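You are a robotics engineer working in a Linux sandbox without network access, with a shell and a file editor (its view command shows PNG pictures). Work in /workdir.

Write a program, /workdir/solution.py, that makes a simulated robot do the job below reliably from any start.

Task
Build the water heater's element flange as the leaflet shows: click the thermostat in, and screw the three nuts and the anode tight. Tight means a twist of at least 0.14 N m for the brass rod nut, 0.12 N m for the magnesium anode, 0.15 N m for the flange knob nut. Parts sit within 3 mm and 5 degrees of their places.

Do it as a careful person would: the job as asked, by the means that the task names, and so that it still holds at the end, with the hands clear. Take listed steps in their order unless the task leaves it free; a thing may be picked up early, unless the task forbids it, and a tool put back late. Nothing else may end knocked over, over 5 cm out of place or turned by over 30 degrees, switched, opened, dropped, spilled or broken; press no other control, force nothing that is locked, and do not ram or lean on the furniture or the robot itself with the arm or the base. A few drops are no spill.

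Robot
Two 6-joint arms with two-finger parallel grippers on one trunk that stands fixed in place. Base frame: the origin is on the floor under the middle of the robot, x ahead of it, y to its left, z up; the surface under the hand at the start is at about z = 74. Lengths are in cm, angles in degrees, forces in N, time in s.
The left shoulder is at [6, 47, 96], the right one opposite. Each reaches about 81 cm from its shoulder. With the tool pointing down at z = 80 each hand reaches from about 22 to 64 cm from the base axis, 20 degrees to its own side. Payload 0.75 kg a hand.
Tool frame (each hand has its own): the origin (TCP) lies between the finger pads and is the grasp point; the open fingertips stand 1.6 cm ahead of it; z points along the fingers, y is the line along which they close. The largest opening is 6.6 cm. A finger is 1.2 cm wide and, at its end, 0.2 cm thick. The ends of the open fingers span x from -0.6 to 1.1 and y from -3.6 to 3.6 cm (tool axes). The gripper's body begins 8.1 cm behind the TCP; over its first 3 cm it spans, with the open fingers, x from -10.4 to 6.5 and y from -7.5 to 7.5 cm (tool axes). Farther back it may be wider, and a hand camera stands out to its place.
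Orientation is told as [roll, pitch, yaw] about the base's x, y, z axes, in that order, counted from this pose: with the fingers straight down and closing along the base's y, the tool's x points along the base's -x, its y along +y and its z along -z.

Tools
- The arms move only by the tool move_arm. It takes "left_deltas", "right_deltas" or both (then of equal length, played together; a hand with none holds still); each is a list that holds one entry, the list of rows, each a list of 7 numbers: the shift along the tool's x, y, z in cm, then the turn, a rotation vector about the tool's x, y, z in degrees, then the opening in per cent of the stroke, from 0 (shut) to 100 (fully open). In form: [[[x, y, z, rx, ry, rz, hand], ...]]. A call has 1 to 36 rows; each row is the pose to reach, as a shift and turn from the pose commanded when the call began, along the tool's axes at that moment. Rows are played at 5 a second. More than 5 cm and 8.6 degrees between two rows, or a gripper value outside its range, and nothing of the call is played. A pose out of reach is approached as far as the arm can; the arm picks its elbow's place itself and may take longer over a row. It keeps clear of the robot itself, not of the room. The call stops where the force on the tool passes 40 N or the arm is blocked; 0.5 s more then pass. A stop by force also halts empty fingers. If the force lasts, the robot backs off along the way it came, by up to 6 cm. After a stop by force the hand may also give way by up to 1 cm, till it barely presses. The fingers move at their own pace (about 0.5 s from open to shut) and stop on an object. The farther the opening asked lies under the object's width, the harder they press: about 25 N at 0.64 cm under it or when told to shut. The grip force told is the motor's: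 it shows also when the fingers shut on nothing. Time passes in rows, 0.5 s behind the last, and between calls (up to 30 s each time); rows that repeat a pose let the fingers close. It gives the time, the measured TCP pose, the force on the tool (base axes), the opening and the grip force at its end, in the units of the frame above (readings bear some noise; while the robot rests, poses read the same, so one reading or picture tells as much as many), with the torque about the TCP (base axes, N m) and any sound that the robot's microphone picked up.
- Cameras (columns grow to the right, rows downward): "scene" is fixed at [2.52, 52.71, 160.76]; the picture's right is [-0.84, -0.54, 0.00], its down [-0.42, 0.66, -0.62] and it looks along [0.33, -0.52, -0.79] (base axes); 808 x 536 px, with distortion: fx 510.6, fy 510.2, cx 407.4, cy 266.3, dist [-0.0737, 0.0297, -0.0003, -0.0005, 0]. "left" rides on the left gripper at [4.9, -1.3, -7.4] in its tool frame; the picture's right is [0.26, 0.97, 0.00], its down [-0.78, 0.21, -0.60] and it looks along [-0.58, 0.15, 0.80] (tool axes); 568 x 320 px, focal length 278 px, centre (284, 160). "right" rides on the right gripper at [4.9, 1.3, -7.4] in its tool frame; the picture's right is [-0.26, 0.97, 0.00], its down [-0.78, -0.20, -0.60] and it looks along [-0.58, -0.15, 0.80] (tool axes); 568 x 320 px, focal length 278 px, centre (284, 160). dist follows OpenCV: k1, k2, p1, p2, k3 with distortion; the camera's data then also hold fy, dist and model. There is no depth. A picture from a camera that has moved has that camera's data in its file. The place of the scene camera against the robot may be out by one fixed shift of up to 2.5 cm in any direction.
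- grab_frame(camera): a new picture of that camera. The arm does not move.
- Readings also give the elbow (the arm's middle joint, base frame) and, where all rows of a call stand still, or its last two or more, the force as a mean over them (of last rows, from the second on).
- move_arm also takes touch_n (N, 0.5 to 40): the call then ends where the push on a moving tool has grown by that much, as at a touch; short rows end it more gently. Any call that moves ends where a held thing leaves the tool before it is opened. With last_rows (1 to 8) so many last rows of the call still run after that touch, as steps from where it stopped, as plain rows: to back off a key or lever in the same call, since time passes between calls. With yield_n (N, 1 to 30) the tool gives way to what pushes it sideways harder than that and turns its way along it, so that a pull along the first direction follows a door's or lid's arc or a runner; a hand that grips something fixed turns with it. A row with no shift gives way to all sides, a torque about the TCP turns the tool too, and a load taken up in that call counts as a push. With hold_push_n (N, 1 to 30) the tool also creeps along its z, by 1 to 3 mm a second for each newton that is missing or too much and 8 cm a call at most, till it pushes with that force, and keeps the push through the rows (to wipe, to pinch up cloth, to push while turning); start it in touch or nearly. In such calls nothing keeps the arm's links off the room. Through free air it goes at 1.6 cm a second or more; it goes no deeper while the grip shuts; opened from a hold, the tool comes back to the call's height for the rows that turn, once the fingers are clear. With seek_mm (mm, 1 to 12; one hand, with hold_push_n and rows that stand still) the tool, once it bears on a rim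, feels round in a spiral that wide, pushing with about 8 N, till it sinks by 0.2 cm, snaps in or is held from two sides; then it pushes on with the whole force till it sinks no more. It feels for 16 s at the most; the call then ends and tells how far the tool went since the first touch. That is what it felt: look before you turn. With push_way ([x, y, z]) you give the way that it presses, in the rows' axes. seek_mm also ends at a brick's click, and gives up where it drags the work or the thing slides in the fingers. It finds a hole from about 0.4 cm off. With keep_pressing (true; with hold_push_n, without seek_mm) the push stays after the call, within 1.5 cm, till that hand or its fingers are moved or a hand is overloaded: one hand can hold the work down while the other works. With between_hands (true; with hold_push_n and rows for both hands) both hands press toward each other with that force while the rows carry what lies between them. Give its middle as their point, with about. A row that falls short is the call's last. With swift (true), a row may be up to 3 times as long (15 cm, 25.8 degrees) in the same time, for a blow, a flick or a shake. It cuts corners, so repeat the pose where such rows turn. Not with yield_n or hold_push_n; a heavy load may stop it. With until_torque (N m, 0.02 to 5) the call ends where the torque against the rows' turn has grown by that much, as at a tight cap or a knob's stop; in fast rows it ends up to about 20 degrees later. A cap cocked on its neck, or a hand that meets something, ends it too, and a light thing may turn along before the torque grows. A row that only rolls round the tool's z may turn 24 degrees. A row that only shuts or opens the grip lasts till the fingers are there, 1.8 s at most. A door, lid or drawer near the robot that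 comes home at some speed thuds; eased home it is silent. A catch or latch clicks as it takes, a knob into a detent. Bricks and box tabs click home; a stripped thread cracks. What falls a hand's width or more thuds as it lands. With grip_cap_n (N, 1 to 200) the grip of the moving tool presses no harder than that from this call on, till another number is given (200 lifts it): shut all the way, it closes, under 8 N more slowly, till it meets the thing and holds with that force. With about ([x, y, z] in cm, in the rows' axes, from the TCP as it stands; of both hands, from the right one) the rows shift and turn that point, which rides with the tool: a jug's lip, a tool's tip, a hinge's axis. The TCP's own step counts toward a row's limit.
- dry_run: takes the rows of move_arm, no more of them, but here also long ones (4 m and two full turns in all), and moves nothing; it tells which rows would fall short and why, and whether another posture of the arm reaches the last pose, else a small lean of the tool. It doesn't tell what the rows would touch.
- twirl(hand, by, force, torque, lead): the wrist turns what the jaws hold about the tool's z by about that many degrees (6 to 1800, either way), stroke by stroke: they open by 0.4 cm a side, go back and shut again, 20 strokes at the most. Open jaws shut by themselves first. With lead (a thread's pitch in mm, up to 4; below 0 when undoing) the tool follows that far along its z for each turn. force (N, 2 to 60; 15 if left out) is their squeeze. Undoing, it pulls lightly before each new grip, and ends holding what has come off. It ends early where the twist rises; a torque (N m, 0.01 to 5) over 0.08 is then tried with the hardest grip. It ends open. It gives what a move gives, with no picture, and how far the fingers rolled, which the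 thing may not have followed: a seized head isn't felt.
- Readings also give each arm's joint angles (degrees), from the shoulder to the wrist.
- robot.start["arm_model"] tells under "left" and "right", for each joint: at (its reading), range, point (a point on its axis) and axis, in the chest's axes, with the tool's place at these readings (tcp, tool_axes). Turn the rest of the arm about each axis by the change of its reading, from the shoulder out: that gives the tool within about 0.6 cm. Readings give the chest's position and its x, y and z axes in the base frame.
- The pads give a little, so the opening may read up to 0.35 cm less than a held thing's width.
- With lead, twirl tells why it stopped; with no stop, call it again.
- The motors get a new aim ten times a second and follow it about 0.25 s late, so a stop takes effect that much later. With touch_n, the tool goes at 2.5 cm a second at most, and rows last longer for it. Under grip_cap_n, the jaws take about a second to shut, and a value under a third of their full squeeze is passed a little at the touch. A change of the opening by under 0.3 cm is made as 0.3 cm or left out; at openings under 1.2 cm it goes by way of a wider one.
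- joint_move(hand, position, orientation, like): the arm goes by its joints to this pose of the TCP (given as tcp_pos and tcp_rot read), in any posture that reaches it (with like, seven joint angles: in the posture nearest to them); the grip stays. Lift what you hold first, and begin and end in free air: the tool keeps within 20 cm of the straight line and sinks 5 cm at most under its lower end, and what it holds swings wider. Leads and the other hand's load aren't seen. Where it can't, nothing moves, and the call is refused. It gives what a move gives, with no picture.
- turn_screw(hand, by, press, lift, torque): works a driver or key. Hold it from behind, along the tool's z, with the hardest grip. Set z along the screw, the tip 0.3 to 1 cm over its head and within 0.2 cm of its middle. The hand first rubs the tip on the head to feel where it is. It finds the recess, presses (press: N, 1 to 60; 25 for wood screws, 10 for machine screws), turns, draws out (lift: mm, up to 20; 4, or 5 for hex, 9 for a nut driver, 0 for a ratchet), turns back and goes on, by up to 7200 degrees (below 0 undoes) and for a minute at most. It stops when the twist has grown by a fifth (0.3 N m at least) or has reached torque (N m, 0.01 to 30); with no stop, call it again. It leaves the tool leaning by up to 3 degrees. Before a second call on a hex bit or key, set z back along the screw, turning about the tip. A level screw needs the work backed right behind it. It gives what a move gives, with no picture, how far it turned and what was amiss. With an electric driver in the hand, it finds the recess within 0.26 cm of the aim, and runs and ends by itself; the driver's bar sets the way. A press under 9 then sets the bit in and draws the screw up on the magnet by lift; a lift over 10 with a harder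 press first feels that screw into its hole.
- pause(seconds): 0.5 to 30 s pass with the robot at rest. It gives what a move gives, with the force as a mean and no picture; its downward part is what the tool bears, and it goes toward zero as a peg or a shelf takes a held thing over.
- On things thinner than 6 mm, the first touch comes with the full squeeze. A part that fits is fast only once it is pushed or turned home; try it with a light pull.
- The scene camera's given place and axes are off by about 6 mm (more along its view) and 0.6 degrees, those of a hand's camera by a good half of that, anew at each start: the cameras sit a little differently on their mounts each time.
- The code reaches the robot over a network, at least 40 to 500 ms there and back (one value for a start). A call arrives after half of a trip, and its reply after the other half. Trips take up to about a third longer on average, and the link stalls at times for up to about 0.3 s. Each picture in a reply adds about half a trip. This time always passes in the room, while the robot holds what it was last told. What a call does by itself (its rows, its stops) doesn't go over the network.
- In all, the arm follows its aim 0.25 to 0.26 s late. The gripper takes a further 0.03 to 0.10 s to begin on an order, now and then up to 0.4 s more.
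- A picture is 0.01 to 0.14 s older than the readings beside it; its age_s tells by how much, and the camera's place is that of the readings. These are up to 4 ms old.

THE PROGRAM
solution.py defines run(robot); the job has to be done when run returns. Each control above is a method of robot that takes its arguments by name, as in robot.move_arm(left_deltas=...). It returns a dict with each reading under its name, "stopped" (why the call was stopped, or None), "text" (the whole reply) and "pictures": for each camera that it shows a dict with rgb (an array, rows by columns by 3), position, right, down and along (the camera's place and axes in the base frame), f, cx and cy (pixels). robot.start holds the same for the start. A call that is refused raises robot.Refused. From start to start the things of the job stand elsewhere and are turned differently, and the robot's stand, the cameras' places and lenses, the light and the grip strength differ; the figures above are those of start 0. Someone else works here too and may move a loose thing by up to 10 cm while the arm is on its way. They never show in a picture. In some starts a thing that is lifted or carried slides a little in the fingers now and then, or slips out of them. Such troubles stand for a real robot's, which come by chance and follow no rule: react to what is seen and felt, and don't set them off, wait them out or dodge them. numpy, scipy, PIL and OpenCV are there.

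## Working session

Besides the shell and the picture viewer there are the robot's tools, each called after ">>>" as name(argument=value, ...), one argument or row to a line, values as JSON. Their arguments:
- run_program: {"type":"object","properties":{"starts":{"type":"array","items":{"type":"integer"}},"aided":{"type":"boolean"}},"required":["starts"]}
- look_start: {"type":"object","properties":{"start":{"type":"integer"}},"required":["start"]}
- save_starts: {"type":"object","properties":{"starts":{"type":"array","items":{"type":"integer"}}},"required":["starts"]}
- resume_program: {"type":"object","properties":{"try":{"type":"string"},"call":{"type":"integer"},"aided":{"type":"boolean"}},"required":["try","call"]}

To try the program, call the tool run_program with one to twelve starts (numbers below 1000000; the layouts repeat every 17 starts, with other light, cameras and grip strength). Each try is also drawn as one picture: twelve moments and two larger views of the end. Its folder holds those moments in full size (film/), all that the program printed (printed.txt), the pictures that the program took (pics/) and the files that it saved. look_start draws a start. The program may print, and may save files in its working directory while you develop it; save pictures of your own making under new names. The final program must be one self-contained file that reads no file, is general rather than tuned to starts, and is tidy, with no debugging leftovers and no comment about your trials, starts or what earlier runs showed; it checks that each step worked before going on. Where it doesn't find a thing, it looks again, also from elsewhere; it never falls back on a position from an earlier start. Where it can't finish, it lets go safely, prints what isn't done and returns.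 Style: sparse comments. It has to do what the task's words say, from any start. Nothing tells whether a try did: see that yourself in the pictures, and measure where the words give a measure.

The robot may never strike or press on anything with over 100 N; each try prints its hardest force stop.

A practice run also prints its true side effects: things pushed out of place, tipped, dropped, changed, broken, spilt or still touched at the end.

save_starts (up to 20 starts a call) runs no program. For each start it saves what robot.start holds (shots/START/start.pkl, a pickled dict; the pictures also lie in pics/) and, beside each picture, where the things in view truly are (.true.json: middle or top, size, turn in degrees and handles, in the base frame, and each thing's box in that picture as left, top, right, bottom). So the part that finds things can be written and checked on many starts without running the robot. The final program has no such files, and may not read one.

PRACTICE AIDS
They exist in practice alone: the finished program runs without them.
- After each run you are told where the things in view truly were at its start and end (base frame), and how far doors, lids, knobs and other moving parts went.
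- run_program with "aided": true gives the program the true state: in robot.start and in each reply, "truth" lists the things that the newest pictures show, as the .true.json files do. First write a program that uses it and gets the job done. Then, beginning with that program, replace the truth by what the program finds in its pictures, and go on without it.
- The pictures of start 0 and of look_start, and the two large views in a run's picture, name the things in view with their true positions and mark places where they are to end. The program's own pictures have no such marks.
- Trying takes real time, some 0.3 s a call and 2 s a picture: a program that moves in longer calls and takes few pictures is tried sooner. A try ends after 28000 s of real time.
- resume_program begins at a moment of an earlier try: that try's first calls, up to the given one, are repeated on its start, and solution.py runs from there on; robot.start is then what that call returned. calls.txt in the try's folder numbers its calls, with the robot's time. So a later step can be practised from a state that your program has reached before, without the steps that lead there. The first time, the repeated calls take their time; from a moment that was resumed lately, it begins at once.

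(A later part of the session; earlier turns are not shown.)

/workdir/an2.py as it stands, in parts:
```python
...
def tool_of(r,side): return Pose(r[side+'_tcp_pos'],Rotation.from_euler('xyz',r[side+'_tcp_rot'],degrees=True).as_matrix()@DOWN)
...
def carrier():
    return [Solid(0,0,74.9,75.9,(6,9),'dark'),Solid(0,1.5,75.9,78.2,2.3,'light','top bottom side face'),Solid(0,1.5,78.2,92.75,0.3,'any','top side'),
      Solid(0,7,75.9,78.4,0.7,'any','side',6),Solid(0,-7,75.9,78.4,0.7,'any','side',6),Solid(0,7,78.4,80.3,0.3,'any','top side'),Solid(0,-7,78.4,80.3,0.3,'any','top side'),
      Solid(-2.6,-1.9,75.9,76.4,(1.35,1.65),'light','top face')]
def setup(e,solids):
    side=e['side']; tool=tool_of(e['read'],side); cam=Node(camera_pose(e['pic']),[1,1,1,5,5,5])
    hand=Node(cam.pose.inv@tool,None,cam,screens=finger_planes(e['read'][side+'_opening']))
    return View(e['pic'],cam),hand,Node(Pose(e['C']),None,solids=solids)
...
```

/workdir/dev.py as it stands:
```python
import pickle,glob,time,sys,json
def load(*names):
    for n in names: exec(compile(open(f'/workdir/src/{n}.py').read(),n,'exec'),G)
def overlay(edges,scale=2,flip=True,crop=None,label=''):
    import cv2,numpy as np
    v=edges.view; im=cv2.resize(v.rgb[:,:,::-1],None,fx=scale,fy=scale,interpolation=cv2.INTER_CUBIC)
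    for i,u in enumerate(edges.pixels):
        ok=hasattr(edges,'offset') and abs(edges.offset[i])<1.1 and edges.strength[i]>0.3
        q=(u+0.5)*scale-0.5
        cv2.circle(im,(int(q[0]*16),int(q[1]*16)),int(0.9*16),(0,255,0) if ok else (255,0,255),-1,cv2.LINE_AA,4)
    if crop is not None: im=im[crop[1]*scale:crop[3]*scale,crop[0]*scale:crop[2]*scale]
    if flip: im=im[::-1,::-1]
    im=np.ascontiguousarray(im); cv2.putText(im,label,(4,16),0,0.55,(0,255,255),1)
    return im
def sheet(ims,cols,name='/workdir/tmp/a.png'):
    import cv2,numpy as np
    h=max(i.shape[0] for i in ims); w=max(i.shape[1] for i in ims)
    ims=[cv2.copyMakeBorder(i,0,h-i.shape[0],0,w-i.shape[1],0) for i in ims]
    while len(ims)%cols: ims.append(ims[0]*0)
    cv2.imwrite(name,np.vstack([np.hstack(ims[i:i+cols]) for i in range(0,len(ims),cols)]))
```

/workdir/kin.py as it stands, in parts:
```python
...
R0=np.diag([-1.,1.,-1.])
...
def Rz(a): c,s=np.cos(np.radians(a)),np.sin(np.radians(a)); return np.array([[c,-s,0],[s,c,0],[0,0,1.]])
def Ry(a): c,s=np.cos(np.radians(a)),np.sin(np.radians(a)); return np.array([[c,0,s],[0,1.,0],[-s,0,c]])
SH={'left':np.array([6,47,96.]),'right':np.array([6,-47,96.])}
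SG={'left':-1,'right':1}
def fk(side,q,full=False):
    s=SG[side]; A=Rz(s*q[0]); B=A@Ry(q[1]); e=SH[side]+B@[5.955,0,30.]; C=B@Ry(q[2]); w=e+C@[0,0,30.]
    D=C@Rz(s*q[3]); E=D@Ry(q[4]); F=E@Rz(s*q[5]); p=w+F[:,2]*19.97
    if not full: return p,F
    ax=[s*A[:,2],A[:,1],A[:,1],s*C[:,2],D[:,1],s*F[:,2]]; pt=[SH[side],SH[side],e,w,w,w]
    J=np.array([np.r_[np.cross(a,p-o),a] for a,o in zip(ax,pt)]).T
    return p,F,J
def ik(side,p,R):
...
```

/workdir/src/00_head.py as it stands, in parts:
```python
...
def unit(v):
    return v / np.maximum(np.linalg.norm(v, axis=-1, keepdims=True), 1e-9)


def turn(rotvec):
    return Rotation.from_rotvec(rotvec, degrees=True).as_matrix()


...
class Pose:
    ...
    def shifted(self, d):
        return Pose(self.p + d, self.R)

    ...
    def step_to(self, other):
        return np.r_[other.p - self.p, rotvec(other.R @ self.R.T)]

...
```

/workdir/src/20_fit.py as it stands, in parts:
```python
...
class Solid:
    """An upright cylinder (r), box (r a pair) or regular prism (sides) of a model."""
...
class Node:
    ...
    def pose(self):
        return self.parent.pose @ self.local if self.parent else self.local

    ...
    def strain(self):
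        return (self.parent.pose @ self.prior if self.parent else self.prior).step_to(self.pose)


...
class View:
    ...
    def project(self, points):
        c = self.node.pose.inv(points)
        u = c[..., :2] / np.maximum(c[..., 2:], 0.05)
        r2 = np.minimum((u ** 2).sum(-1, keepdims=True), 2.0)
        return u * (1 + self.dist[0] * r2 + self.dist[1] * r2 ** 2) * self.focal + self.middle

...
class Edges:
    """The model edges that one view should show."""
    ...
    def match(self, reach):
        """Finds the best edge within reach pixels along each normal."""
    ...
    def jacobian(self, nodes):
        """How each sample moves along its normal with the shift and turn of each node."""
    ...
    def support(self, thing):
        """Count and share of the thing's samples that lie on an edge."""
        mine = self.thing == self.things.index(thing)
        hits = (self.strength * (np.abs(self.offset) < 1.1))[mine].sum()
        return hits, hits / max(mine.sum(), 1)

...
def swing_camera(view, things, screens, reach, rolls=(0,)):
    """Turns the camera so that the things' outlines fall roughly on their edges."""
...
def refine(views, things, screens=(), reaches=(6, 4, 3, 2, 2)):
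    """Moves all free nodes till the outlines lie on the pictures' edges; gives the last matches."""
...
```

View /workdir/tmp/a.png

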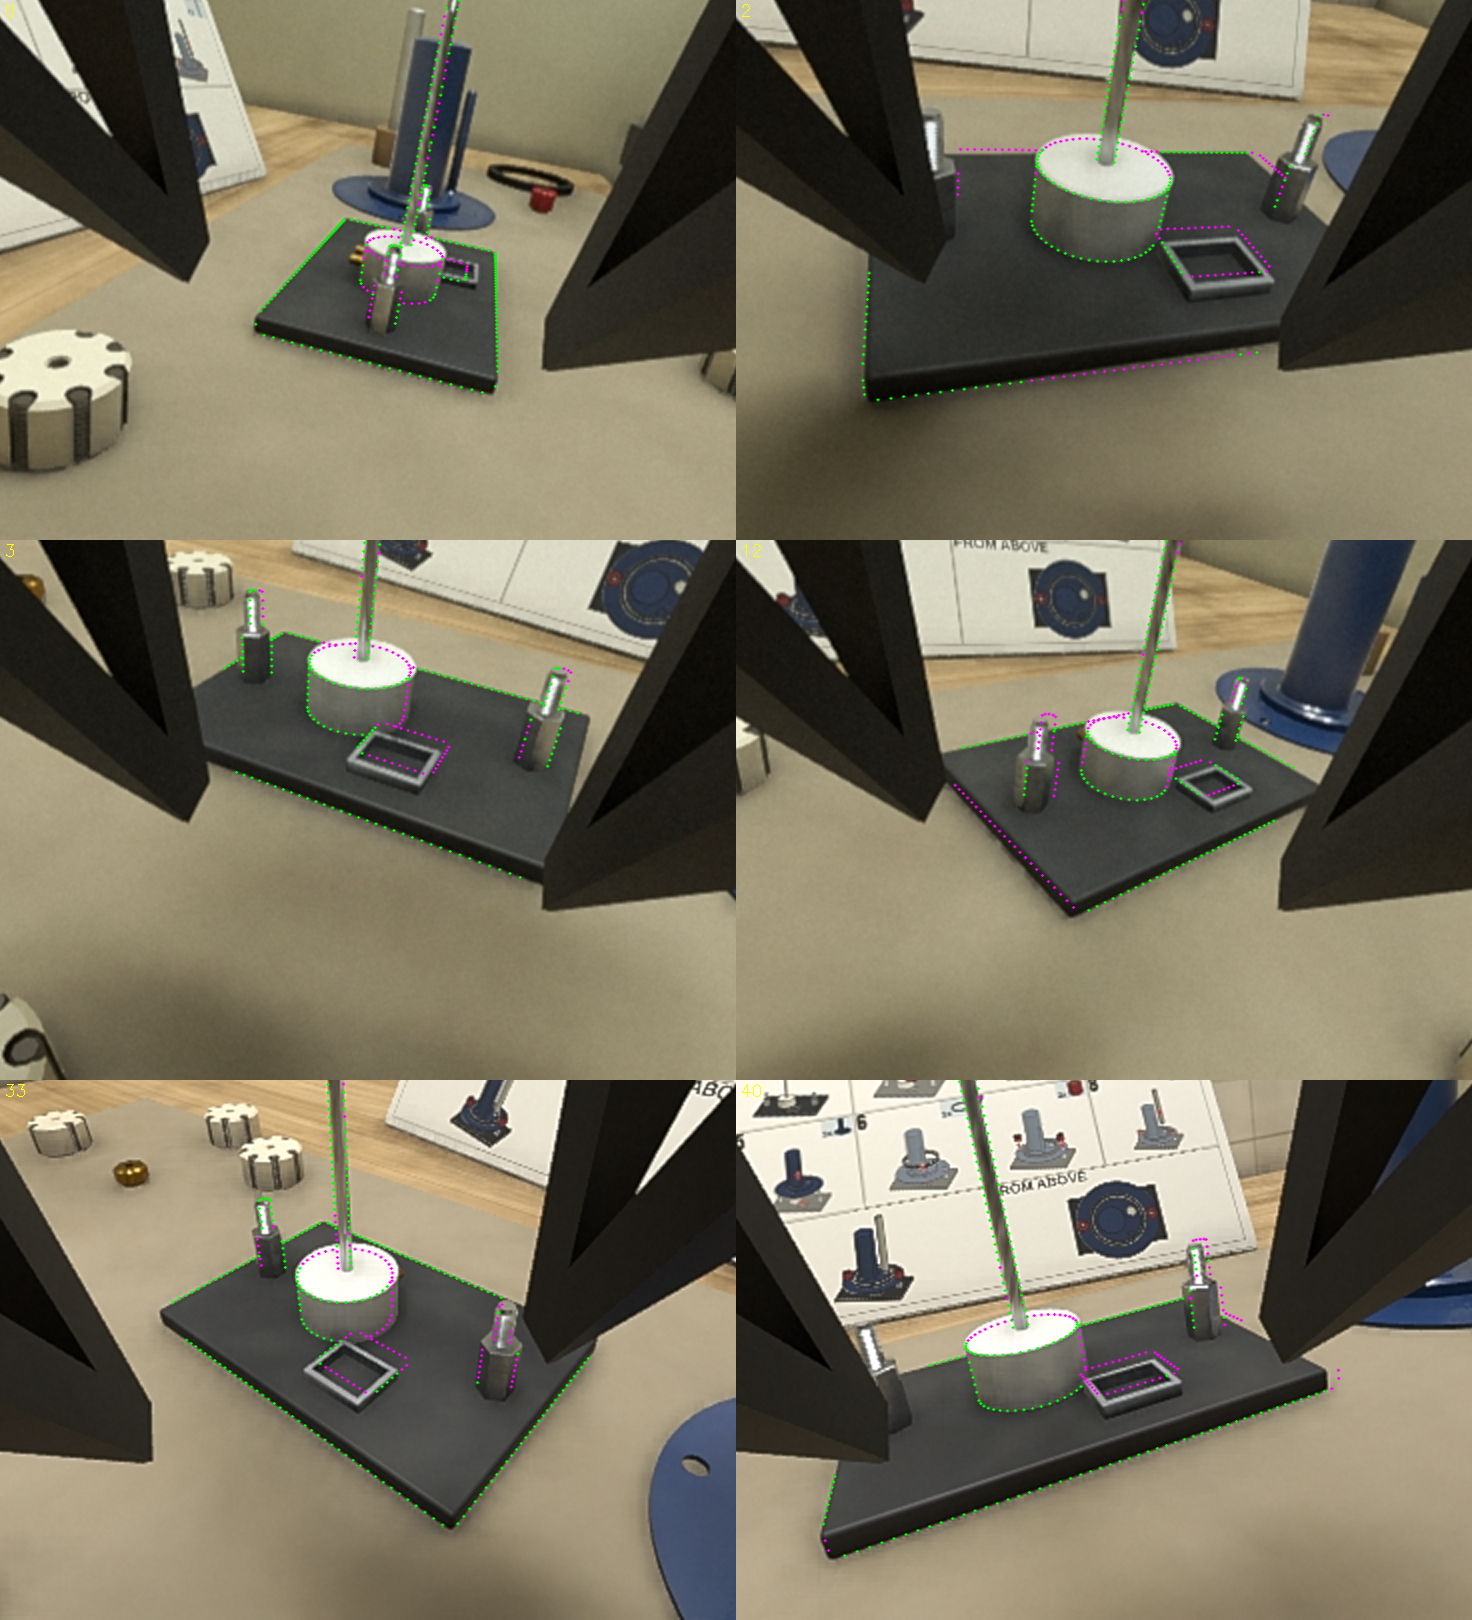

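```bash
cd /workdir; cat > geo.py <<'EOF'
# joint refinement of solid dimensions; spec rows: dict(x,y,z0,z1,r,tone,rims,sides,phase,hole,fix='')
def build(spec): return [Solid(s['x'],s['y'],s['z0'],s['z1'],s['r'],s.get('tone','any'),s.get('rims','top bottom side'),s.get('sides',0),s.get('phase',0),s.get('hole',False)) for s in spec]
def S(x,y,z0,z1,r,tone='any',rims='top bottom side',**k): return dict(x=x,y=y,z0=z0,z1=z1,r=r,tone=tone,rims=rims,**k)
def geo_step(cases,spec,reach):
    # cases: list of (view, things, screens, target thing)
    n=6*len(spec); H=np.zeros((n,n)); g=np.zeros(n); cnt=np.zeros(len(spec)); tot=np.zeros(len(spec))
    for v,things,screens,tg in cases:
        e=Edges(v,things,screens).match(reach); nodes=list(dict.fromkeys(k for o in [v.node]+things for k in o.chain))
        if not len(e.pixels): continue
        J=e.jacobian(nodes); G=np.zeros((len(J),n))
        grad=np.stack([((v.project(e.points+0.002*a)-e.pixels)*e.normal).sum(1)/0.002 for a in np.eye(3)],1)@tg.pose.R
        out=e.outward@tg.pose.R; out[:,2]=0; out=unit(out)
        for i in np.where(e.thing==things.index(tg))[0]:
            j=e.solid[i]; G[i,6*j:6*j+2]=grad[i,:2]
            if e.rim[i]==1: G[i,6*j+2]=grad[i,2]
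            if e.rim[i]==0: G[i,6*j+3]=grad[i,2]
            if np.isscalar(spec[j]['r']): G[i,6*j+4]=grad[i]@out[i]
            else: G[i,6*j+4:6*j+6]=grad[i,:2]*np.sign(out[i,:2].round(3))
            tot[j]+=1; cnt[j]+=e.strength[i]*(abs(e.offset[i])<1.1)
        w=e.strength/(1+(e.offset/(0.35*reach))**2)**2
        P=np.zeros((J.shape[1],)*2)
        for k,nd in enumerate(nodes): P[6*k:6*k+6,6*k:6*k+6]=nd.info
        A=J.T@(J*w[:,None])+P; B=J.T@(G*w[:,None]); b=J.T@(w*e.offset)-P@np.concatenate([k.strain() for k in nodes])
        H+=G.T@(G*w[:,None])-B.T@np.linalg.solve(A,B); g+=G.T@(w*e.offset)-B.T@np.linalg.solve(A,b)
    lam=np.full(n,30.)
    for j,s in enumerate(spec):
        for k,nm in enumerate(['x','y','z0','z1','r']):
            if nm in s.get('fix','').split():
                lam[6*j+k]=1e9
                if nm=='r': lam[6*j+5]=1e9
    d=np.linalg.solve(H+np.diag(lam),g).reshape(-1,6)
    for s,k in zip(spec,d):
        s['x']+=k[0]; s['y']+=k[1]; s['z0']+=k[2]; s['z1']+=k[3]; s['r']=s['r']+k[4] if np.isscalar(s['r']) else tuple(np.array(s['r'])+k[4:])
    sol=build(spec)
    for c in cases: c[3].solids=sol; c[3].screens=[s.planes for s in sol if not s.hole]
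    return cnt/np.maximum(tot,1),tot
def show_spec(spec,sup):
    for s,a,b in zip(spec,*sup): print(np.round([s['x'],s['y'],s['z0'],s['z1']],3),np.round(s['r'],3),s['tone'],s['rims'],'sup %.2f n %d'%(a,b))
EOF
cat > an3.py <<'EOF'
from an2 import *
exec(open('geo.py').read())
np.set_printoptions(precision=3,suppress=True,linewidth=200)
spec=[S(0,0,74.9,75.9,(6,9),'dark',fix='x y z0 r'),S(0,1.4,75.9,78.3,2.3,'light','top bottom side face'),S(0,1.4,78.2,92.75,0.3,'any','top side'),
 S(0,7,75.9,78.4,0.7,'any','side',sides=6),S(0,-7,75.9,78.4,0.7,'any','side',sides=6),S(0,7,78.4,80.2,0.3,'any','top side'),S(0,-7,78.4,80.2,0.3,'any','top side'),
 S(-3.0,-1.6,75.9,76.4,(1.35,1.65),'light','top face'),S(-3.0,-1.6,75.9,76.4,(1.05,1.35),'dark','top',hole=True)]
cases=[]; meta=[]
for st in (0,1,4):
  for e in pickle.load(open(f'runs/007_start{st}/log.pkl','rb')):
    v,hand,car=setup(e,build(spec)); swing_camera(v,[car],[hand],40,(-4,0,4)); ed=refine([v],[car],[hand],(10,8,6,4,3,2))[0]
    if ed.support(car)[1]>0.45: cases.append((v,[car],[hand],car)); meta.append((st,e))
    else: print('weak',st,ed.support(car),v.node.strain())
for it,reach in enumerate((5,5,4,3,3,2,2,2)):
    sup=geo_step(cases,spec,reach)
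    for v,t,s,c in cases: refine([v],t,s,(reach,3,2))
show_spec(spec,sup)
out=[]
for (v,t,s,c),(st,e) in zip(cases,meta):
    ed=Edges(v,t,s).match(2); out.append(dict(st=st,side=e['side'],read=e['read'],cmd=e['cmd'],j=e['j'],given=(v.node.prior.p,v.node.prior.R),true=(v.node.pose.p,v.node.pose.R),cov=v.node.cov,sup=ed.support(c)))
pickle.dump(out,open('tmp/calib.pkl','wb'))
sheet([overlay(Edges(*cases[i][:3]).match(2),2,crop=(100,0,468,270)) for i in (2,33,70,150)],2)
EOF
time python3 an3.py
```

```text
[ 0.    -0.    74.9   75.657] [6. 9.] dark top bottom side sup 0.96 n 17978
[-0.01   1.202 75.917 78.304] 2.412 light top bottom side face sup 0.87 n 12010
[-0.009  1.198 78.2   92.472] 0.276 any top side sup 0.90 n 12504
[-0.01   7.023 75.9   78.4  ] 0.8 any side sup 0.71 n 1886
[-0.003 -7.025 75.9   78.4  ] 0.796 any side sup 0.77 n 1617
[ 0.002  6.879 78.4   80.145] 0.256 any top side sup 0.70 n 2137
[-0.083 -7.14  78.4   79.95 ] 0.262 any top side sup 0.75 n 1673
[-3.427 -2.005 75.9   76.373] [1.302 1.587] light top face sup 0.97 n 4981
[-3.433 -2.006 75.9   76.391] [0.99  1.305] dark top sup 0.98 n 3922
real	0m42.582s
user	0m50.563s
sys	0m1.559s
```

View /workdir/tmp/a.png

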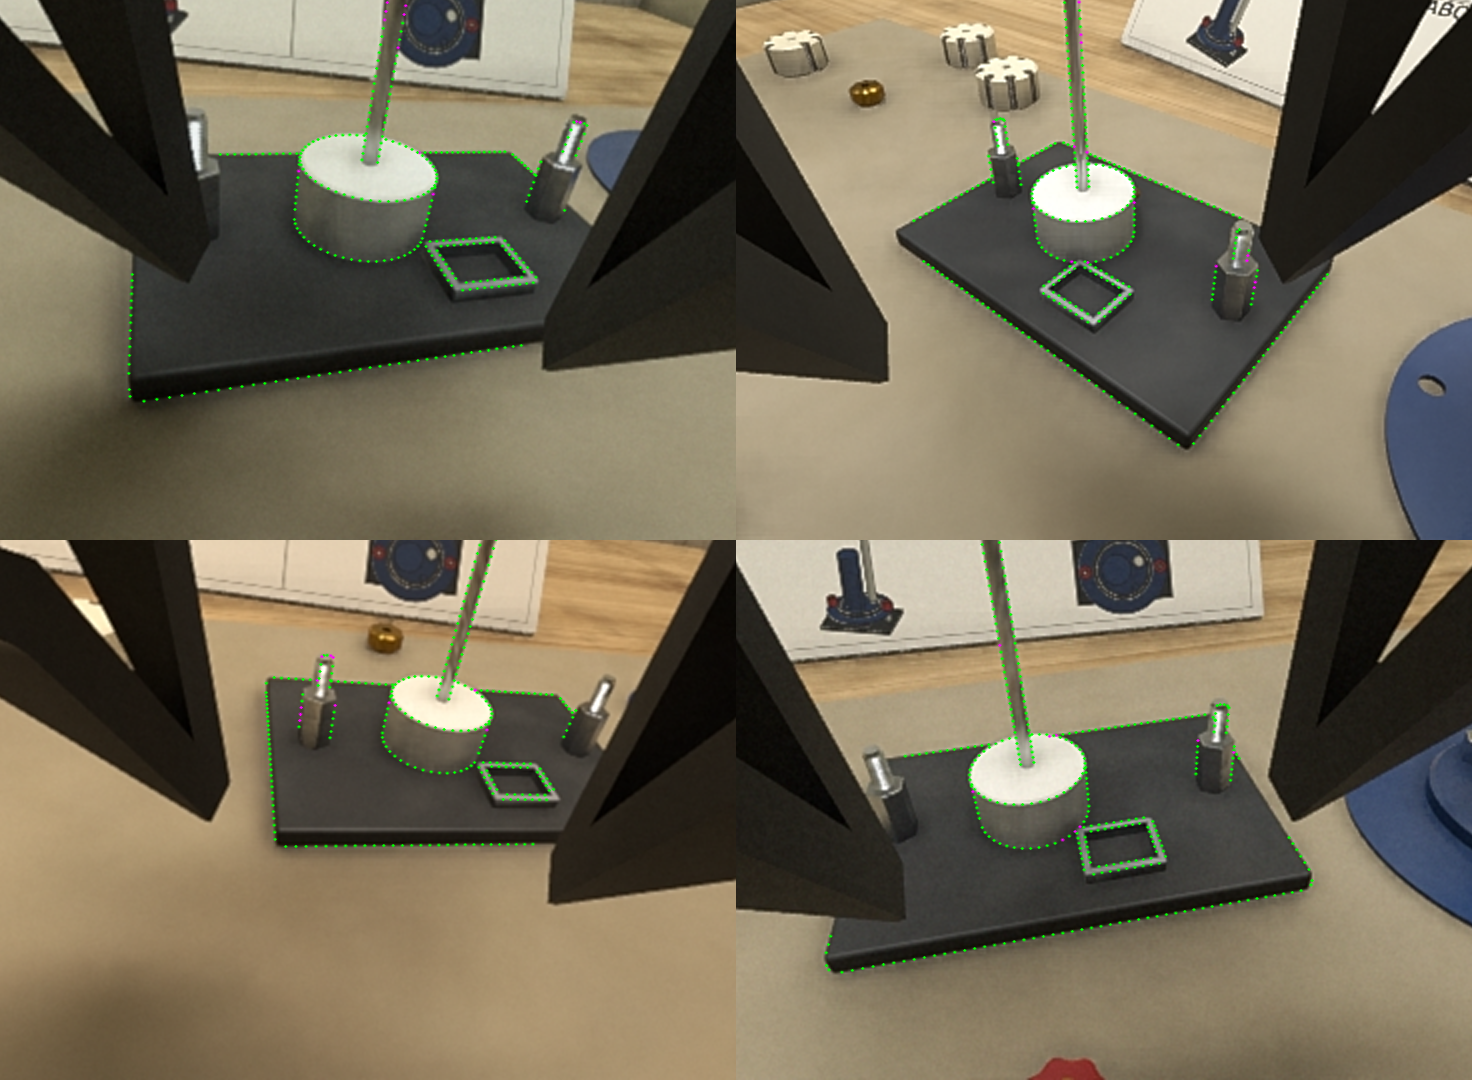

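```bash
cd /workdir; cat > an4.py <<'EOF'
from an2 import *
import kin
from scipy.optimize import least_squares
np.set_printoptions(precision=2,suppress=True,linewidth=220)
D=pickle.load(open('tmp/calib.pkl','rb'))
for d in D:
    s=d['side']; d['tool']=tool_of(d['read'],s); d['q']=kin.ik(s,d['tool'].p,d['tool'].R); d['mount']=d['tool'].inv@Pose(*d['given']); d['T']=Pose(*d['true'])
    d['qc']=kin.ik(s,*d['cmd'])
for st in (0,1,4):
  for s in SIDES:
    E=[d for d in D if d['st']==st and d['side']==s]
    print(st,s,E[0]['mount'].p,E[0]['mount'].R.T.ravel().round(4))
    if st==0 and s=='left':
      for d in E:
        tt=d['T']@d['mount'].inv; e=d['tool'].step_to(tt)
        print(d['j'],d['q'],'err',e,'dq',kin.ik(s,tt.p,tt.R)-d['q'],'sd',np.sqrt(np.diag(d['cov']))[[0,2,3]])
    def model(x,d):
        p,R=kin.fk(s,d['q']+x[:6]); p0,R0=kin.fk(s,d['q'])
        return Pose(p,R)@d['mount']@Pose(x[6:9],turn(x[9:12]))
    def res(x): return np.r_[np.concatenate([model(x,d).step_to(d['T'])/[.1,.1,.1,.3,.3,.3] for d in E]),x[6:9]/0.3,x[9:12]/0.4]
    r=least_squares(res,np.zeros(12),loss='soft_l1'); e=np.array([model(r.x,d).step_to(d['T']) for d in E])
    print('   offsets',r.x,'rms',e.std(0))
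EOF
python3 an4.py
```

```text
0 left [ 4.82 -1.29 -7.31] [ 0.26  0.97  0.   -0.77  0.21 -0.6  -0.58  0.15  0.8 ]
0 [  16.35   18.82  112.65   44.01   49.95 -106.94] err [ 0.63  0.94  0.68 -2.71  0.21  4.12] dq [-2.52 -1.    1.3   3.88 -0.14 -1.28] sd [0.11 0.13 0.21]
0 [ 47.11  21.93  95.98   4.3   55.54 -28.94] err [-0.19  0.71  0.25 -2.56  2.58  2.91] dq [-1.99 -1.37  1.94  4.31 -0.51 -1.18] sd [0.05 0.1  0.18]
0 [ 58.78  27.6  102.45 -17.59  29.46  36.89] err [-0.01  1.23 -0.17 -1.56  2.68  3.54] dq [-1.65 -1.2   2.23  4.14 -1.05 -0.64] sd [0.04 0.05 0.12]
0 [ 72.72  45.54  63.76 -23.39  68.92  89.03] err [-0.27  0.82 -0.58 -1.03  3.72  1.86] dq [-1.3  -1.19  2.51  3.94 -1.36 -0.34] sd [0.06 0.1  0.16]
0 [53.71 21.7  93.98 -1.57 57.96  9.98] err [-0.37  0.67  0.07 -2.36  2.78  2.67] dq [-1.67 -1.45  2.23  4.16 -0.97 -0.85] sd [0.06 0.11 0.15]
1 [53.32 21.56 93.65 -0.82 58.82  9.  ] err [-0.39  0.68  0.08 -2.42  2.8   2.68] dq [-1.7  -1.51  2.33  4.22 -1.01 -0.87] sd [0.06 0.11 0.16]
2 [53.45 21.53 94.41 -1.56 58.1   9.52] err [-0.42  0.67  0.07 -2.4   2.78  2.71] dq [-1.66 -1.51  2.3   4.2  -1.01 -0.82] sd [0.06 0.11 0.16]
0 [ 42.74   2.58 111.63   5.92  55.16 -26.41] err [-0.35  0.57  0.26 -2.85  2.29  2.62] dq [-2.11 -1.48  1.64  4.29 -0.2  -1.31] sd [0.11 0.17 0.23]
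0 [ 42.35  16.1  112.12   9.91  38.25 -29.58] err [-0.05  0.9   0.22 -2.32  1.9   3.65] dq [-2.07 -1.35  1.94  4.31 -0.56 -1.23] sd [0.07 0.11 0.17]
0 [ 33.46  26.12  90.36  15.67  57.77 -70.78] err [ 0.14  0.7   0.45 -3.05  1.64  2.85] dq [-2.16 -1.12  1.6   4.1  -0.41 -1.32] sd [0.05 0.08 0.17]
0 [ 29.13  33.87  93.73  35.36  45.94 -88.83] err [ 0.66  0.99  0.57 -2.53  0.89  3.92] dq [-2.18 -1.05  1.66  3.97 -0.65 -1.15] sd [0.05 0.06 0.14]
0 [ 48.8    9.36 124.53   9.09  22.08 -15.72] err [ 0.12  1.16  0.13 -1.76  1.95  3.88] dq [-2.04 -1.39  1.88  4.63 -0.38 -1.58] sd [0.09 0.15 0.2 ]
1 [ 48.89   9.13 124.36   9.08  22.59 -15.42] err [ 0.12  1.16  0.14 -1.84  2.05  3.91] dq [-2.11 -1.41  1.89  4.88 -0.33 -1.78] sd [0.09 0.15 0.2 ]
2 [ 49.2    9.37 125.26   7.95  21.52 -14.33] err [ 0.08  1.18  0.13 -1.73  1.95  3.98] dq [-2.01 -1.45  1.96  4.56 -0.41 -1.42] sd [0.09 0.15 0.2 ]
0 [ 30.96  28.59 104.55  40.21  39.02 -89.71] err [ 0.66  1.1   0.49 -2.18  0.95  4.25] dq [-2.28 -1.08  1.72  4.   -0.53 -1.2 ] sd [0.05 0.07 0.15]
0 [62.93 27.38 85.5  -7.55 61.52 51.61] err [-0.45  0.61 -0.12 -1.83  3.21  2.45] dq [-1.33 -1.27  2.16  4.02 -1.05 -0.38] sd [0.06 0.1  0.1 ]
0 [63.86 27.38 87.79 -8.73 59.62 55.68] err [-0.42  0.65 -0.1  -1.72  3.23  2.62] dq [-1.37 -1.24  2.04  4.05 -0.93 -0.41] sd [0.06 0.1  0.11]
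0 [58.78 39.28 74.21 -4.26 61.25 35.27] err [-0.27  0.7  -0.04 -2.06  3.12  2.52] dq [-1.53 -1.39  2.58  4.14 -1.3  -0.66] sd [0.04 0.05 0.1 ]
0 [ 42.68  10.2  118.55  14.53  32.03 -32.18] err [ 0.1   0.98  0.24 -2.2   1.75  3.66] dq [-2.13 -1.35  1.8   4.31 -0.41 -1.37] sd [0.08 0.13 0.19]
1 [ 42.04  10.18 118.47  15.85  32.36 -33.88] err [ 0.08  0.96  0.26 -2.26  1.82  3.68] dq [-2.14 -1.34  1.78  4.43 -0.33 -1.43] sd [0.07 0.13 0.19]
2 [ 42.7    9.78 120.27  15.06  30.88 -32.41] err [ 0.06  1.    0.25 -2.16  1.82  3.8 ] dq [-2.15 -1.4   1.82  4.37 -0.3  -1.33] sd [0.08 0.13 0.19]
0 [  28.27   25.87  121.78   78.34   32.68 -124.98] err [ 1.04  1.5   0.39 -0.9   0.82  4.83] dq [-2.52 -0.97  1.28  2.51 -0.24  0.09] sd [0.07 0.09 0.19]
0 [52.07 19.67 89.03  0.04 70.8   7.26] err [-0.54  0.51  0.11 -2.74  2.9   2.2 ] dq [-1.67 -1.62  2.37  4.23 -1.04 -0.89] sd [0.09 0.14 0.19]
0 [ 46.83  24.54  93.83   2.92  56.37 -30.15] err [-0.17  0.72  0.2  -2.49  2.53  2.91] dq [-1.98 -1.29  1.91  4.19 -0.57 -1.13] sd [0.05 0.09 0.17]
0 [ 47.09  15.55 127.94  25.21   5.74 -28.78] err [ 0.45  1.59  0.09 -1.01  1.29  4.38] dq [-2.05 -1.23  1.86  4.5  -0.44 -1.67] sd [0.1  0.14 0.23]
0 [ 31.91  24.04  95.41  15.16  56.19 -74.21] err [ 0.17  0.69  0.45 -3.01  1.49  3.1 ] dq [-2.24 -1.06  1.42  4.05 -0.33 -1.27] sd [0.07 0.09 0.17]
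1 [ 31.63  25.71  94.32  14.71  56.65 -74.74] err [ 0.17  0.69  0.45 -2.98  1.48  3.09] dq [-2.23 -1.03  1.39  4.   -0.3  -1.28] sd [0.06 0.09 0.16]
2 [ 32.11  23.93  95.51  15.14  55.8  -74.21] err [ 0.15  0.7   0.45 -3.08  1.45  3.17] dq [-2.24 -1.15  1.59  4.13 -0.48 -1.29] sd [0.06 0.09 0.17]
0 [ 66.05  35.45  89.81 -27.82  45.57  76.69] err [-0.2   1.13 -0.4  -1.23  3.22  3.02] dq [-1.47 -1.08  2.1   4.03 -1.04 -0.47] sd [0.04 0.08 0.13]
0 [ 66.35  12.7  123.41 -38.77  23.69  63.77] err [-0.05  1.39 -0.3  -0.91  2.73  3.73] dq [-1.55 -1.22  1.99  3.97 -0.72 -0.46] sd [0.08 0.13 0.14]
   offsets [-1.72 -0.65  1.29  4.15 -0.75 -0.89  0.15 -0.05 -0.4   0.04 -0.01 -0.04] rms [0.07 0.03 0.11 0.08 0.1  0.06]
0 right [ 4.84  1.26 -7.46] [-0.25  0.97 -0.   -0.78 -0.2  -0.6  -0.58 -0.15  0.8 ]
   offsets [ 1.14  0.22 -0.21 -2.71 -0.71  0.71 -0.21 -0.3   0.75  0.05 -0.04  0.  ] rms [0.04 0.04 0.04 0.09 0.08 0.06]
1 left [ 4.7  -1.37 -7.15] [ 0.26  0.97  0.   -0.77  0.21 -0.6  -0.58  0.15  0.8 ]
   offsets [-1.96 -1.3   1.31  6.31 -1.75  0.79  0.37 -0.34 -1.1   0.05 -0.05 -0.1 ] rms [0.11 0.08 0.12 0.07 0.1  0.13]
1 right [ 4.92  1.33 -7.52] [-0.25  0.97  0.   -0.78 -0.2  -0.59 -0.57 -0.15  0.8 ]
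   offsets [ 0.65  0.61 -0.6  -2.25  0.43  2.7  -0.   -0.11 -0.39  0.34 -0.24 -0.16] rms [0.03 0.04 0.06 0.07 0.09 0.06]
4 left [ 4.81 -1.39 -7.38] [ 0.26  0.97 -0.   -0.77  0.21 -0.6  -0.58  0.15  0.8 ]
   offsets [-0.17  0.45 -0.19 -0.54  0.36 -2.89 -0.07  0.44 -0.26  0.23  0.9   0.38] rms [0.09 0.07 0.06 0.3  0.34 0.16]
4 right [ 4.85  1.24 -7.49] [-0.26  0.97  0.   -0.77 -0.2  -0.6  -0.58 -0.15  0.8 ]
   offsets [-0.15  0.71 -0.83 -0.86  1.77  2.31 -0.01 -0.11  0.69  0.45 -0.25 -0.15] rms [0.04 0.07 0.04 0.06 0.16 0.06]
```

```bash
cd /workdir; cat > an5.py <<'EOF'
from an2 import *
import kin
from scipy.optimize import least_squares
np.set_printoptions(precision=2,suppress=True,linewidth=220)
D=pickle.load(open('tmp/calib.pkl','rb'))
def grav(s,q):
    # torque of gravity on the joints, N m
    sg=kin.SG[s]; A=kin.Rz(sg*q[0]); B=A@kin.Ry(q[1]); o=kin.SH[s]; e=o+B@[5.955,0,30.]; C=B@kin.Ry(q[2]); w=e+C@[0,0,30.]
    Dm=C@kin.Rz(sg*q[3]); E=Dm@kin.Ry(q[4]); F=E@kin.Rz(sg*q[5])
    ms=[(1,0.79,o+B@[1.2,0,20.6]),(2,0.32,e+C@[0,0,10.5]),(3,0.41,e+C@[0,0,25.1]),(4,0.115,w+E@[0,0,4.7]),(5,0.2,w+F@[0,0,9.5]),(5,0.42,w+F@[-3,0,9.5]),(5,0.17,w+F@[0,0,14])]
    ax=[sg*A[:,2],A[:,1],A[:,1],sg*C[:,2],Dm[:,1],sg*F[:,2]]; pt=[o,o,e,w,w,w]
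    return np.array([sum(np.cross(p-pt[j],[0,0,-9.81*m/100])@ax[j] for k,m,p in ms if k>=j) for j in range(6)])
for d in D:
    s=d['side']; d['tool']=tool_of(d['read'],s); d['q']=kin.ik(s,d['tool'].p,d['tool'].R); d['mount']=d['tool'].inv@Pose(*d['given']); d['T']=Pose(*d['true']); d['g']=grav(s,d['q'])
    d['W']=np.linalg.cholesky(np.linalg.inv(d['cov']+np.diag([.01,.01,.01,.03,.03,.03])**2)).T
print(np.array([d['g'] for d in D]).mean(0),np.array([d['g'] for d in D]).std(0))
for st in (0,1,4):
  for s in SIDES:
    E=[d for d in D if d['st']==st and d['side']==s]
    for name in ('base','flex','flex+play','flex+play+f'):
      def model(x,d):
        dq=x[:6].copy()
        if 'flex' in name: dq+=x[12:18]*d['g']
        if 'play' in name: dq+=x[18:24]*np.tanh(d['g']/0.03)*[0,0,0,1,0,1]
        p,R=kin.fk(s,d['q']+dq); P=Pose(p,R)@d['mount']@Pose(x[6:9],turn(x[9:12]))
        if '+f' in name: 
            C=np.array([{0:43.5,1:48.5,4:53.5}[st],-2.5 if st==4 else 2.5,77]); P=P.shifted(P.R[:,2]*x[24]/100*((C-P.p)@P.R[:,2]))
        return P
      def res(x): return np.r_[np.concatenate([d['W']@model(x,d).step_to(d['T']) for d in E]),x[6:9]/0.4,x[9:12]/0.4,x[12:24]/1.0,x[24]/1]
      r=least_squares(res,np.zeros(25),loss='soft_l1'); e=np.array([model(r.x,d).step_to(d['T']) for d in E])
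      print(st,s,name.ljust(12),'%.0f'%r.cost,'dq',r.x[:6],'m',r.x[6:12],'fl',r.x[13:18],'pl',r.x[[21,23]],'f %.2f'%r.x[24],'rms',e.std(0))
EOF
time python3 an5.py
```

```text
[ 0.    7.87  3.73  0.09  0.17 -0.  ] [0.   1.19 0.34 0.22 0.19 0.  ]
0 left base         90 dq [-1.8  -0.64  1.21  4.39 -0.64 -1.13] m [ 0.14 -0.17 -0.36 -0.08  0.04  0.01] fl [0. 0. 0. 0. 0.] pl [0. 0.] f 0.00 rms [0.05 0.04 0.12 0.15 0.15 0.08]
0 left flex         60 dq [-1.82 -1.19  1.49  4.4  -0.62 -1.14] m [ 0.13 -0.17 -0.34  0.1   0.07  0.01] fl [ 0.06 -0.07 -0.12  0.05  0.01] pl [0. 0.] f 0.00 rms [0.06 0.04 0.1  0.12 0.18 0.08]
0 left flex+play    59 dq [-1.82 -1.18  1.48  4.39 -0.62 -1.13] m [ 0.13 -0.16 -0.34  0.09  0.06  0.01] fl [ 0.06 -0.07 -0.17  0.06  0.  ] pl [0.02 0.11] f 0.00 rms [0.06 0.04 0.1  0.12 0.18 0.08]
0 left flex+play+f  59 dq [-1.82 -1.16  1.46  4.39 -0.62 -1.12] m [ 0.13 -0.16 -0.23  0.08  0.06  0.01] fl [ 0.06 -0.07 -0.18  0.07  0.  ] pl [0.03 0.12] f -0.42 rms [0.06 0.04 0.09 0.12 0.18 0.08]
0 right base         48 dq [ 1.12  0.4  -0.31 -2.69 -0.66  0.73] m [-0.24 -0.24  0.68 -0.04  0.11  0.03] fl [0. 0. 0. 0. 0.] pl [0. 0.] f 0.00 rms [0.05 0.04 0.04 0.09 0.13 0.06]
0 right flex         37 dq [ 1.14  0.19  0.04 -2.75 -0.62  0.7 ] m [-0.23 -0.28  0.76 -0.05  0.1   0.03] fl [ 0.01 -0.08  0.39  0.17  0.03] pl [0. 0.] f 0.00 rms [0.04 0.04 0.04 0.07 0.09 0.06]
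0 right flex+play    37 dq [ 1.14  0.19  0.04 -2.76 -0.62  0.71] m [-0.23 -0.28  0.76 -0.06  0.1   0.04] fl [ 0.01 -0.08  0.37  0.18  0.01] pl [0.01 0.21] f 0.00 rms [0.04 0.04 0.04 0.07 0.09 0.06]
0 right flex+play+f  36 dq [ 1.15  0.28 -0.05 -2.77 -0.63  0.73] m [-0.24 -0.25  0.85 -0.06  0.1   0.04] fl [ 0.01 -0.06  0.36  0.19  0.01] pl [0.02 0.23] f -0.46 rms [0.04 0.04 0.04 0.07 0.09 0.06]
1 left base         240 dq [-1.99 -1.26  1.17  6.15 -1.57  0.97] m [ 0.33 -0.43 -1.07 -0.06 -0.15 -0.09] fl [0. 0. 0. 0. 0.] pl [0. 0.] f 0.00 rms [0.13 0.07 0.12 0.07 0.19 0.08]
1 left flex         138 dq [-1.95 -1.75  1.35  6.14 -1.44  0.89] m [ 0.33 -0.4  -1.11 -0.15 -0.1  -0.17] fl [ 0.07 -0.06  0.44 -0.34  0.02] pl [0. 0.] f 0.00 rms [0.11 0.06 0.13 0.16 0.2  0.09]
1 left flex+play    138 dq [-1.95 -1.73  1.32  6.14 -1.45  0.9 ] m [ 0.33 -0.39 -1.12 -0.16 -0.1  -0.18] fl [ 0.07 -0.05  0.44 -0.33  0.01] pl [0.02 0.42] f 0.00 rms [0.1  0.06 0.13 0.16 0.2  0.09]
1 left flex+play+f  138 dq [-1.95 -1.72  1.31  6.14 -1.45  0.9 ] m [ 0.33 -0.38 -1.09 -0.16 -0.1  -0.18] fl [ 0.07 -0.05  0.43 -0.32  0.01] pl [0.02 0.42] f -0.09 rms [0.1  0.06 0.13 0.16 0.2  0.09]
1 right base         79 dq [ 0.63  0.71 -0.65 -2.25  0.45  2.75] m [ 0.03 -0.07 -0.44  0.29 -0.22 -0.16] fl [0. 0. 0. 0. 0.] pl [0. 0.] f 0.00 rms [0.03 0.04 0.06 0.07 0.1  0.05]
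1 right flex         50 dq [ 0.64  1.16 -0.64 -2.24  0.62  2.69] m [-0.   -0.11 -0.43  0.15 -0.19 -0.12] fl [-0.04 -0.06  0.3   0.08 -0.02] pl [0. 0.] f 0.00 rms [0.03 0.05 0.07 0.07 0.13 0.05]
1 right flex+play    49 dq [ 0.64  1.17 -0.65 -2.24  0.62  2.69] m [ 0.   -0.1  -0.44  0.14 -0.19 -0.12] fl [-0.04 -0.06  0.26  0.08 -0.01] pl [ 0.01 -0.27] f 0.00 rms [0.03 0.05 0.07 0.07 0.13 0.06]
1 right flex+play+f  49 dq [ 0.63  1.18 -0.67 -2.25  0.61  2.68] m [ 0.   -0.09 -0.37  0.14 -0.19 -0.11] fl [-0.04 -0.05  0.27  0.09 -0.01] pl [ 0.02 -0.27] f -0.29 rms [0.03 0.05 0.07 0.07 0.13 0.06]
4 left base         353 dq [-0.32  0.52 -0.21 -0.39  0.34 -3.3 ] m [-0.22  0.47 -0.33  0.26  1.07  0.22] fl [0. 0. 0. 0. 0.] pl [0. 0.] f 0.00 rms [0.11 0.07 0.06 0.3  0.35 0.15]
4 left flex         342 dq [-0.26  0.72 -0.33 -0.42  0.42 -3.21] m [-0.17  0.39 -0.32  0.31  1.07  0.24] fl [-0.02 -0.01 -0.62  0.05  0.13] pl [0. 0.] f 0.00 rms [0.09 0.08 0.07 0.33 0.35 0.14]
4 left flex+play    336 dq [-0.28  0.85 -0.47 -0.41  0.38 -3.22] m [-0.17  0.47 -0.35  0.24  1.02  0.25] fl [-0.03  0.04 -0.94  0.03  0.01] pl [0.13 0.41] f 0.00 rms [0.09 0.07 0.06 0.33 0.34 0.14]
4 left flex+play+f  336 dq [-0.27  0.85 -0.47 -0.41  0.38 -3.22] m [-0.17  0.47 -0.33  0.24  1.02  0.25] fl [-0.03  0.04 -0.94  0.03  0.01] pl [0.13 0.41] f -0.07 rms [0.09 0.07 0.06 0.33 0.34 0.14]
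4 right base         100 dq [-0.39  0.71 -0.78 -0.71  1.72  1.94] m [ 0.16 -0.19  0.57  0.32 -0.4  -0.05] fl [0. 0. 0. 0. 0.] pl [0. 0.] f 0.00 rms [0.1  0.05 0.05 0.08 0.18 0.07]
4 right flex         66 dq [-0.26  1.1  -0.59 -0.71  1.84  2.01] m [ 0.06 -0.2   0.66  0.28 -0.42 -0.05] fl [-0.04 -0.11  0.07  0.18 -0.  ] pl [0. 0.] f 0.00 rms [0.05 0.05 0.07 0.06 0.17 0.08]
4 right flex+play    64 dq [-0.26  1.08 -0.56 -0.86  1.84  2.04] m [ 0.06 -0.18  0.67  0.25 -0.38 -0.06] fl [-0.04 -0.11  0.08  0.22 -0.  ] pl [ 0.17 -0.13] f 0.00 rms [0.05 0.05 0.07 0.06 0.17 0.08]
4 right flex+play+f  63 dq [-0.25  1.12 -0.6  -0.87  1.84  2.04] m [ 0.06 -0.19  0.78  0.25 -0.38 -0.05] fl [-0.04 -0.1   0.09  0.21 -0.  ] pl [ 0.17 -0.13] f -0.42 rms [0.05 0.05 0.07 0.06 0.17 0.09]
real	0m27.401s
user	0m27.555s
sys	0m0.044s
```

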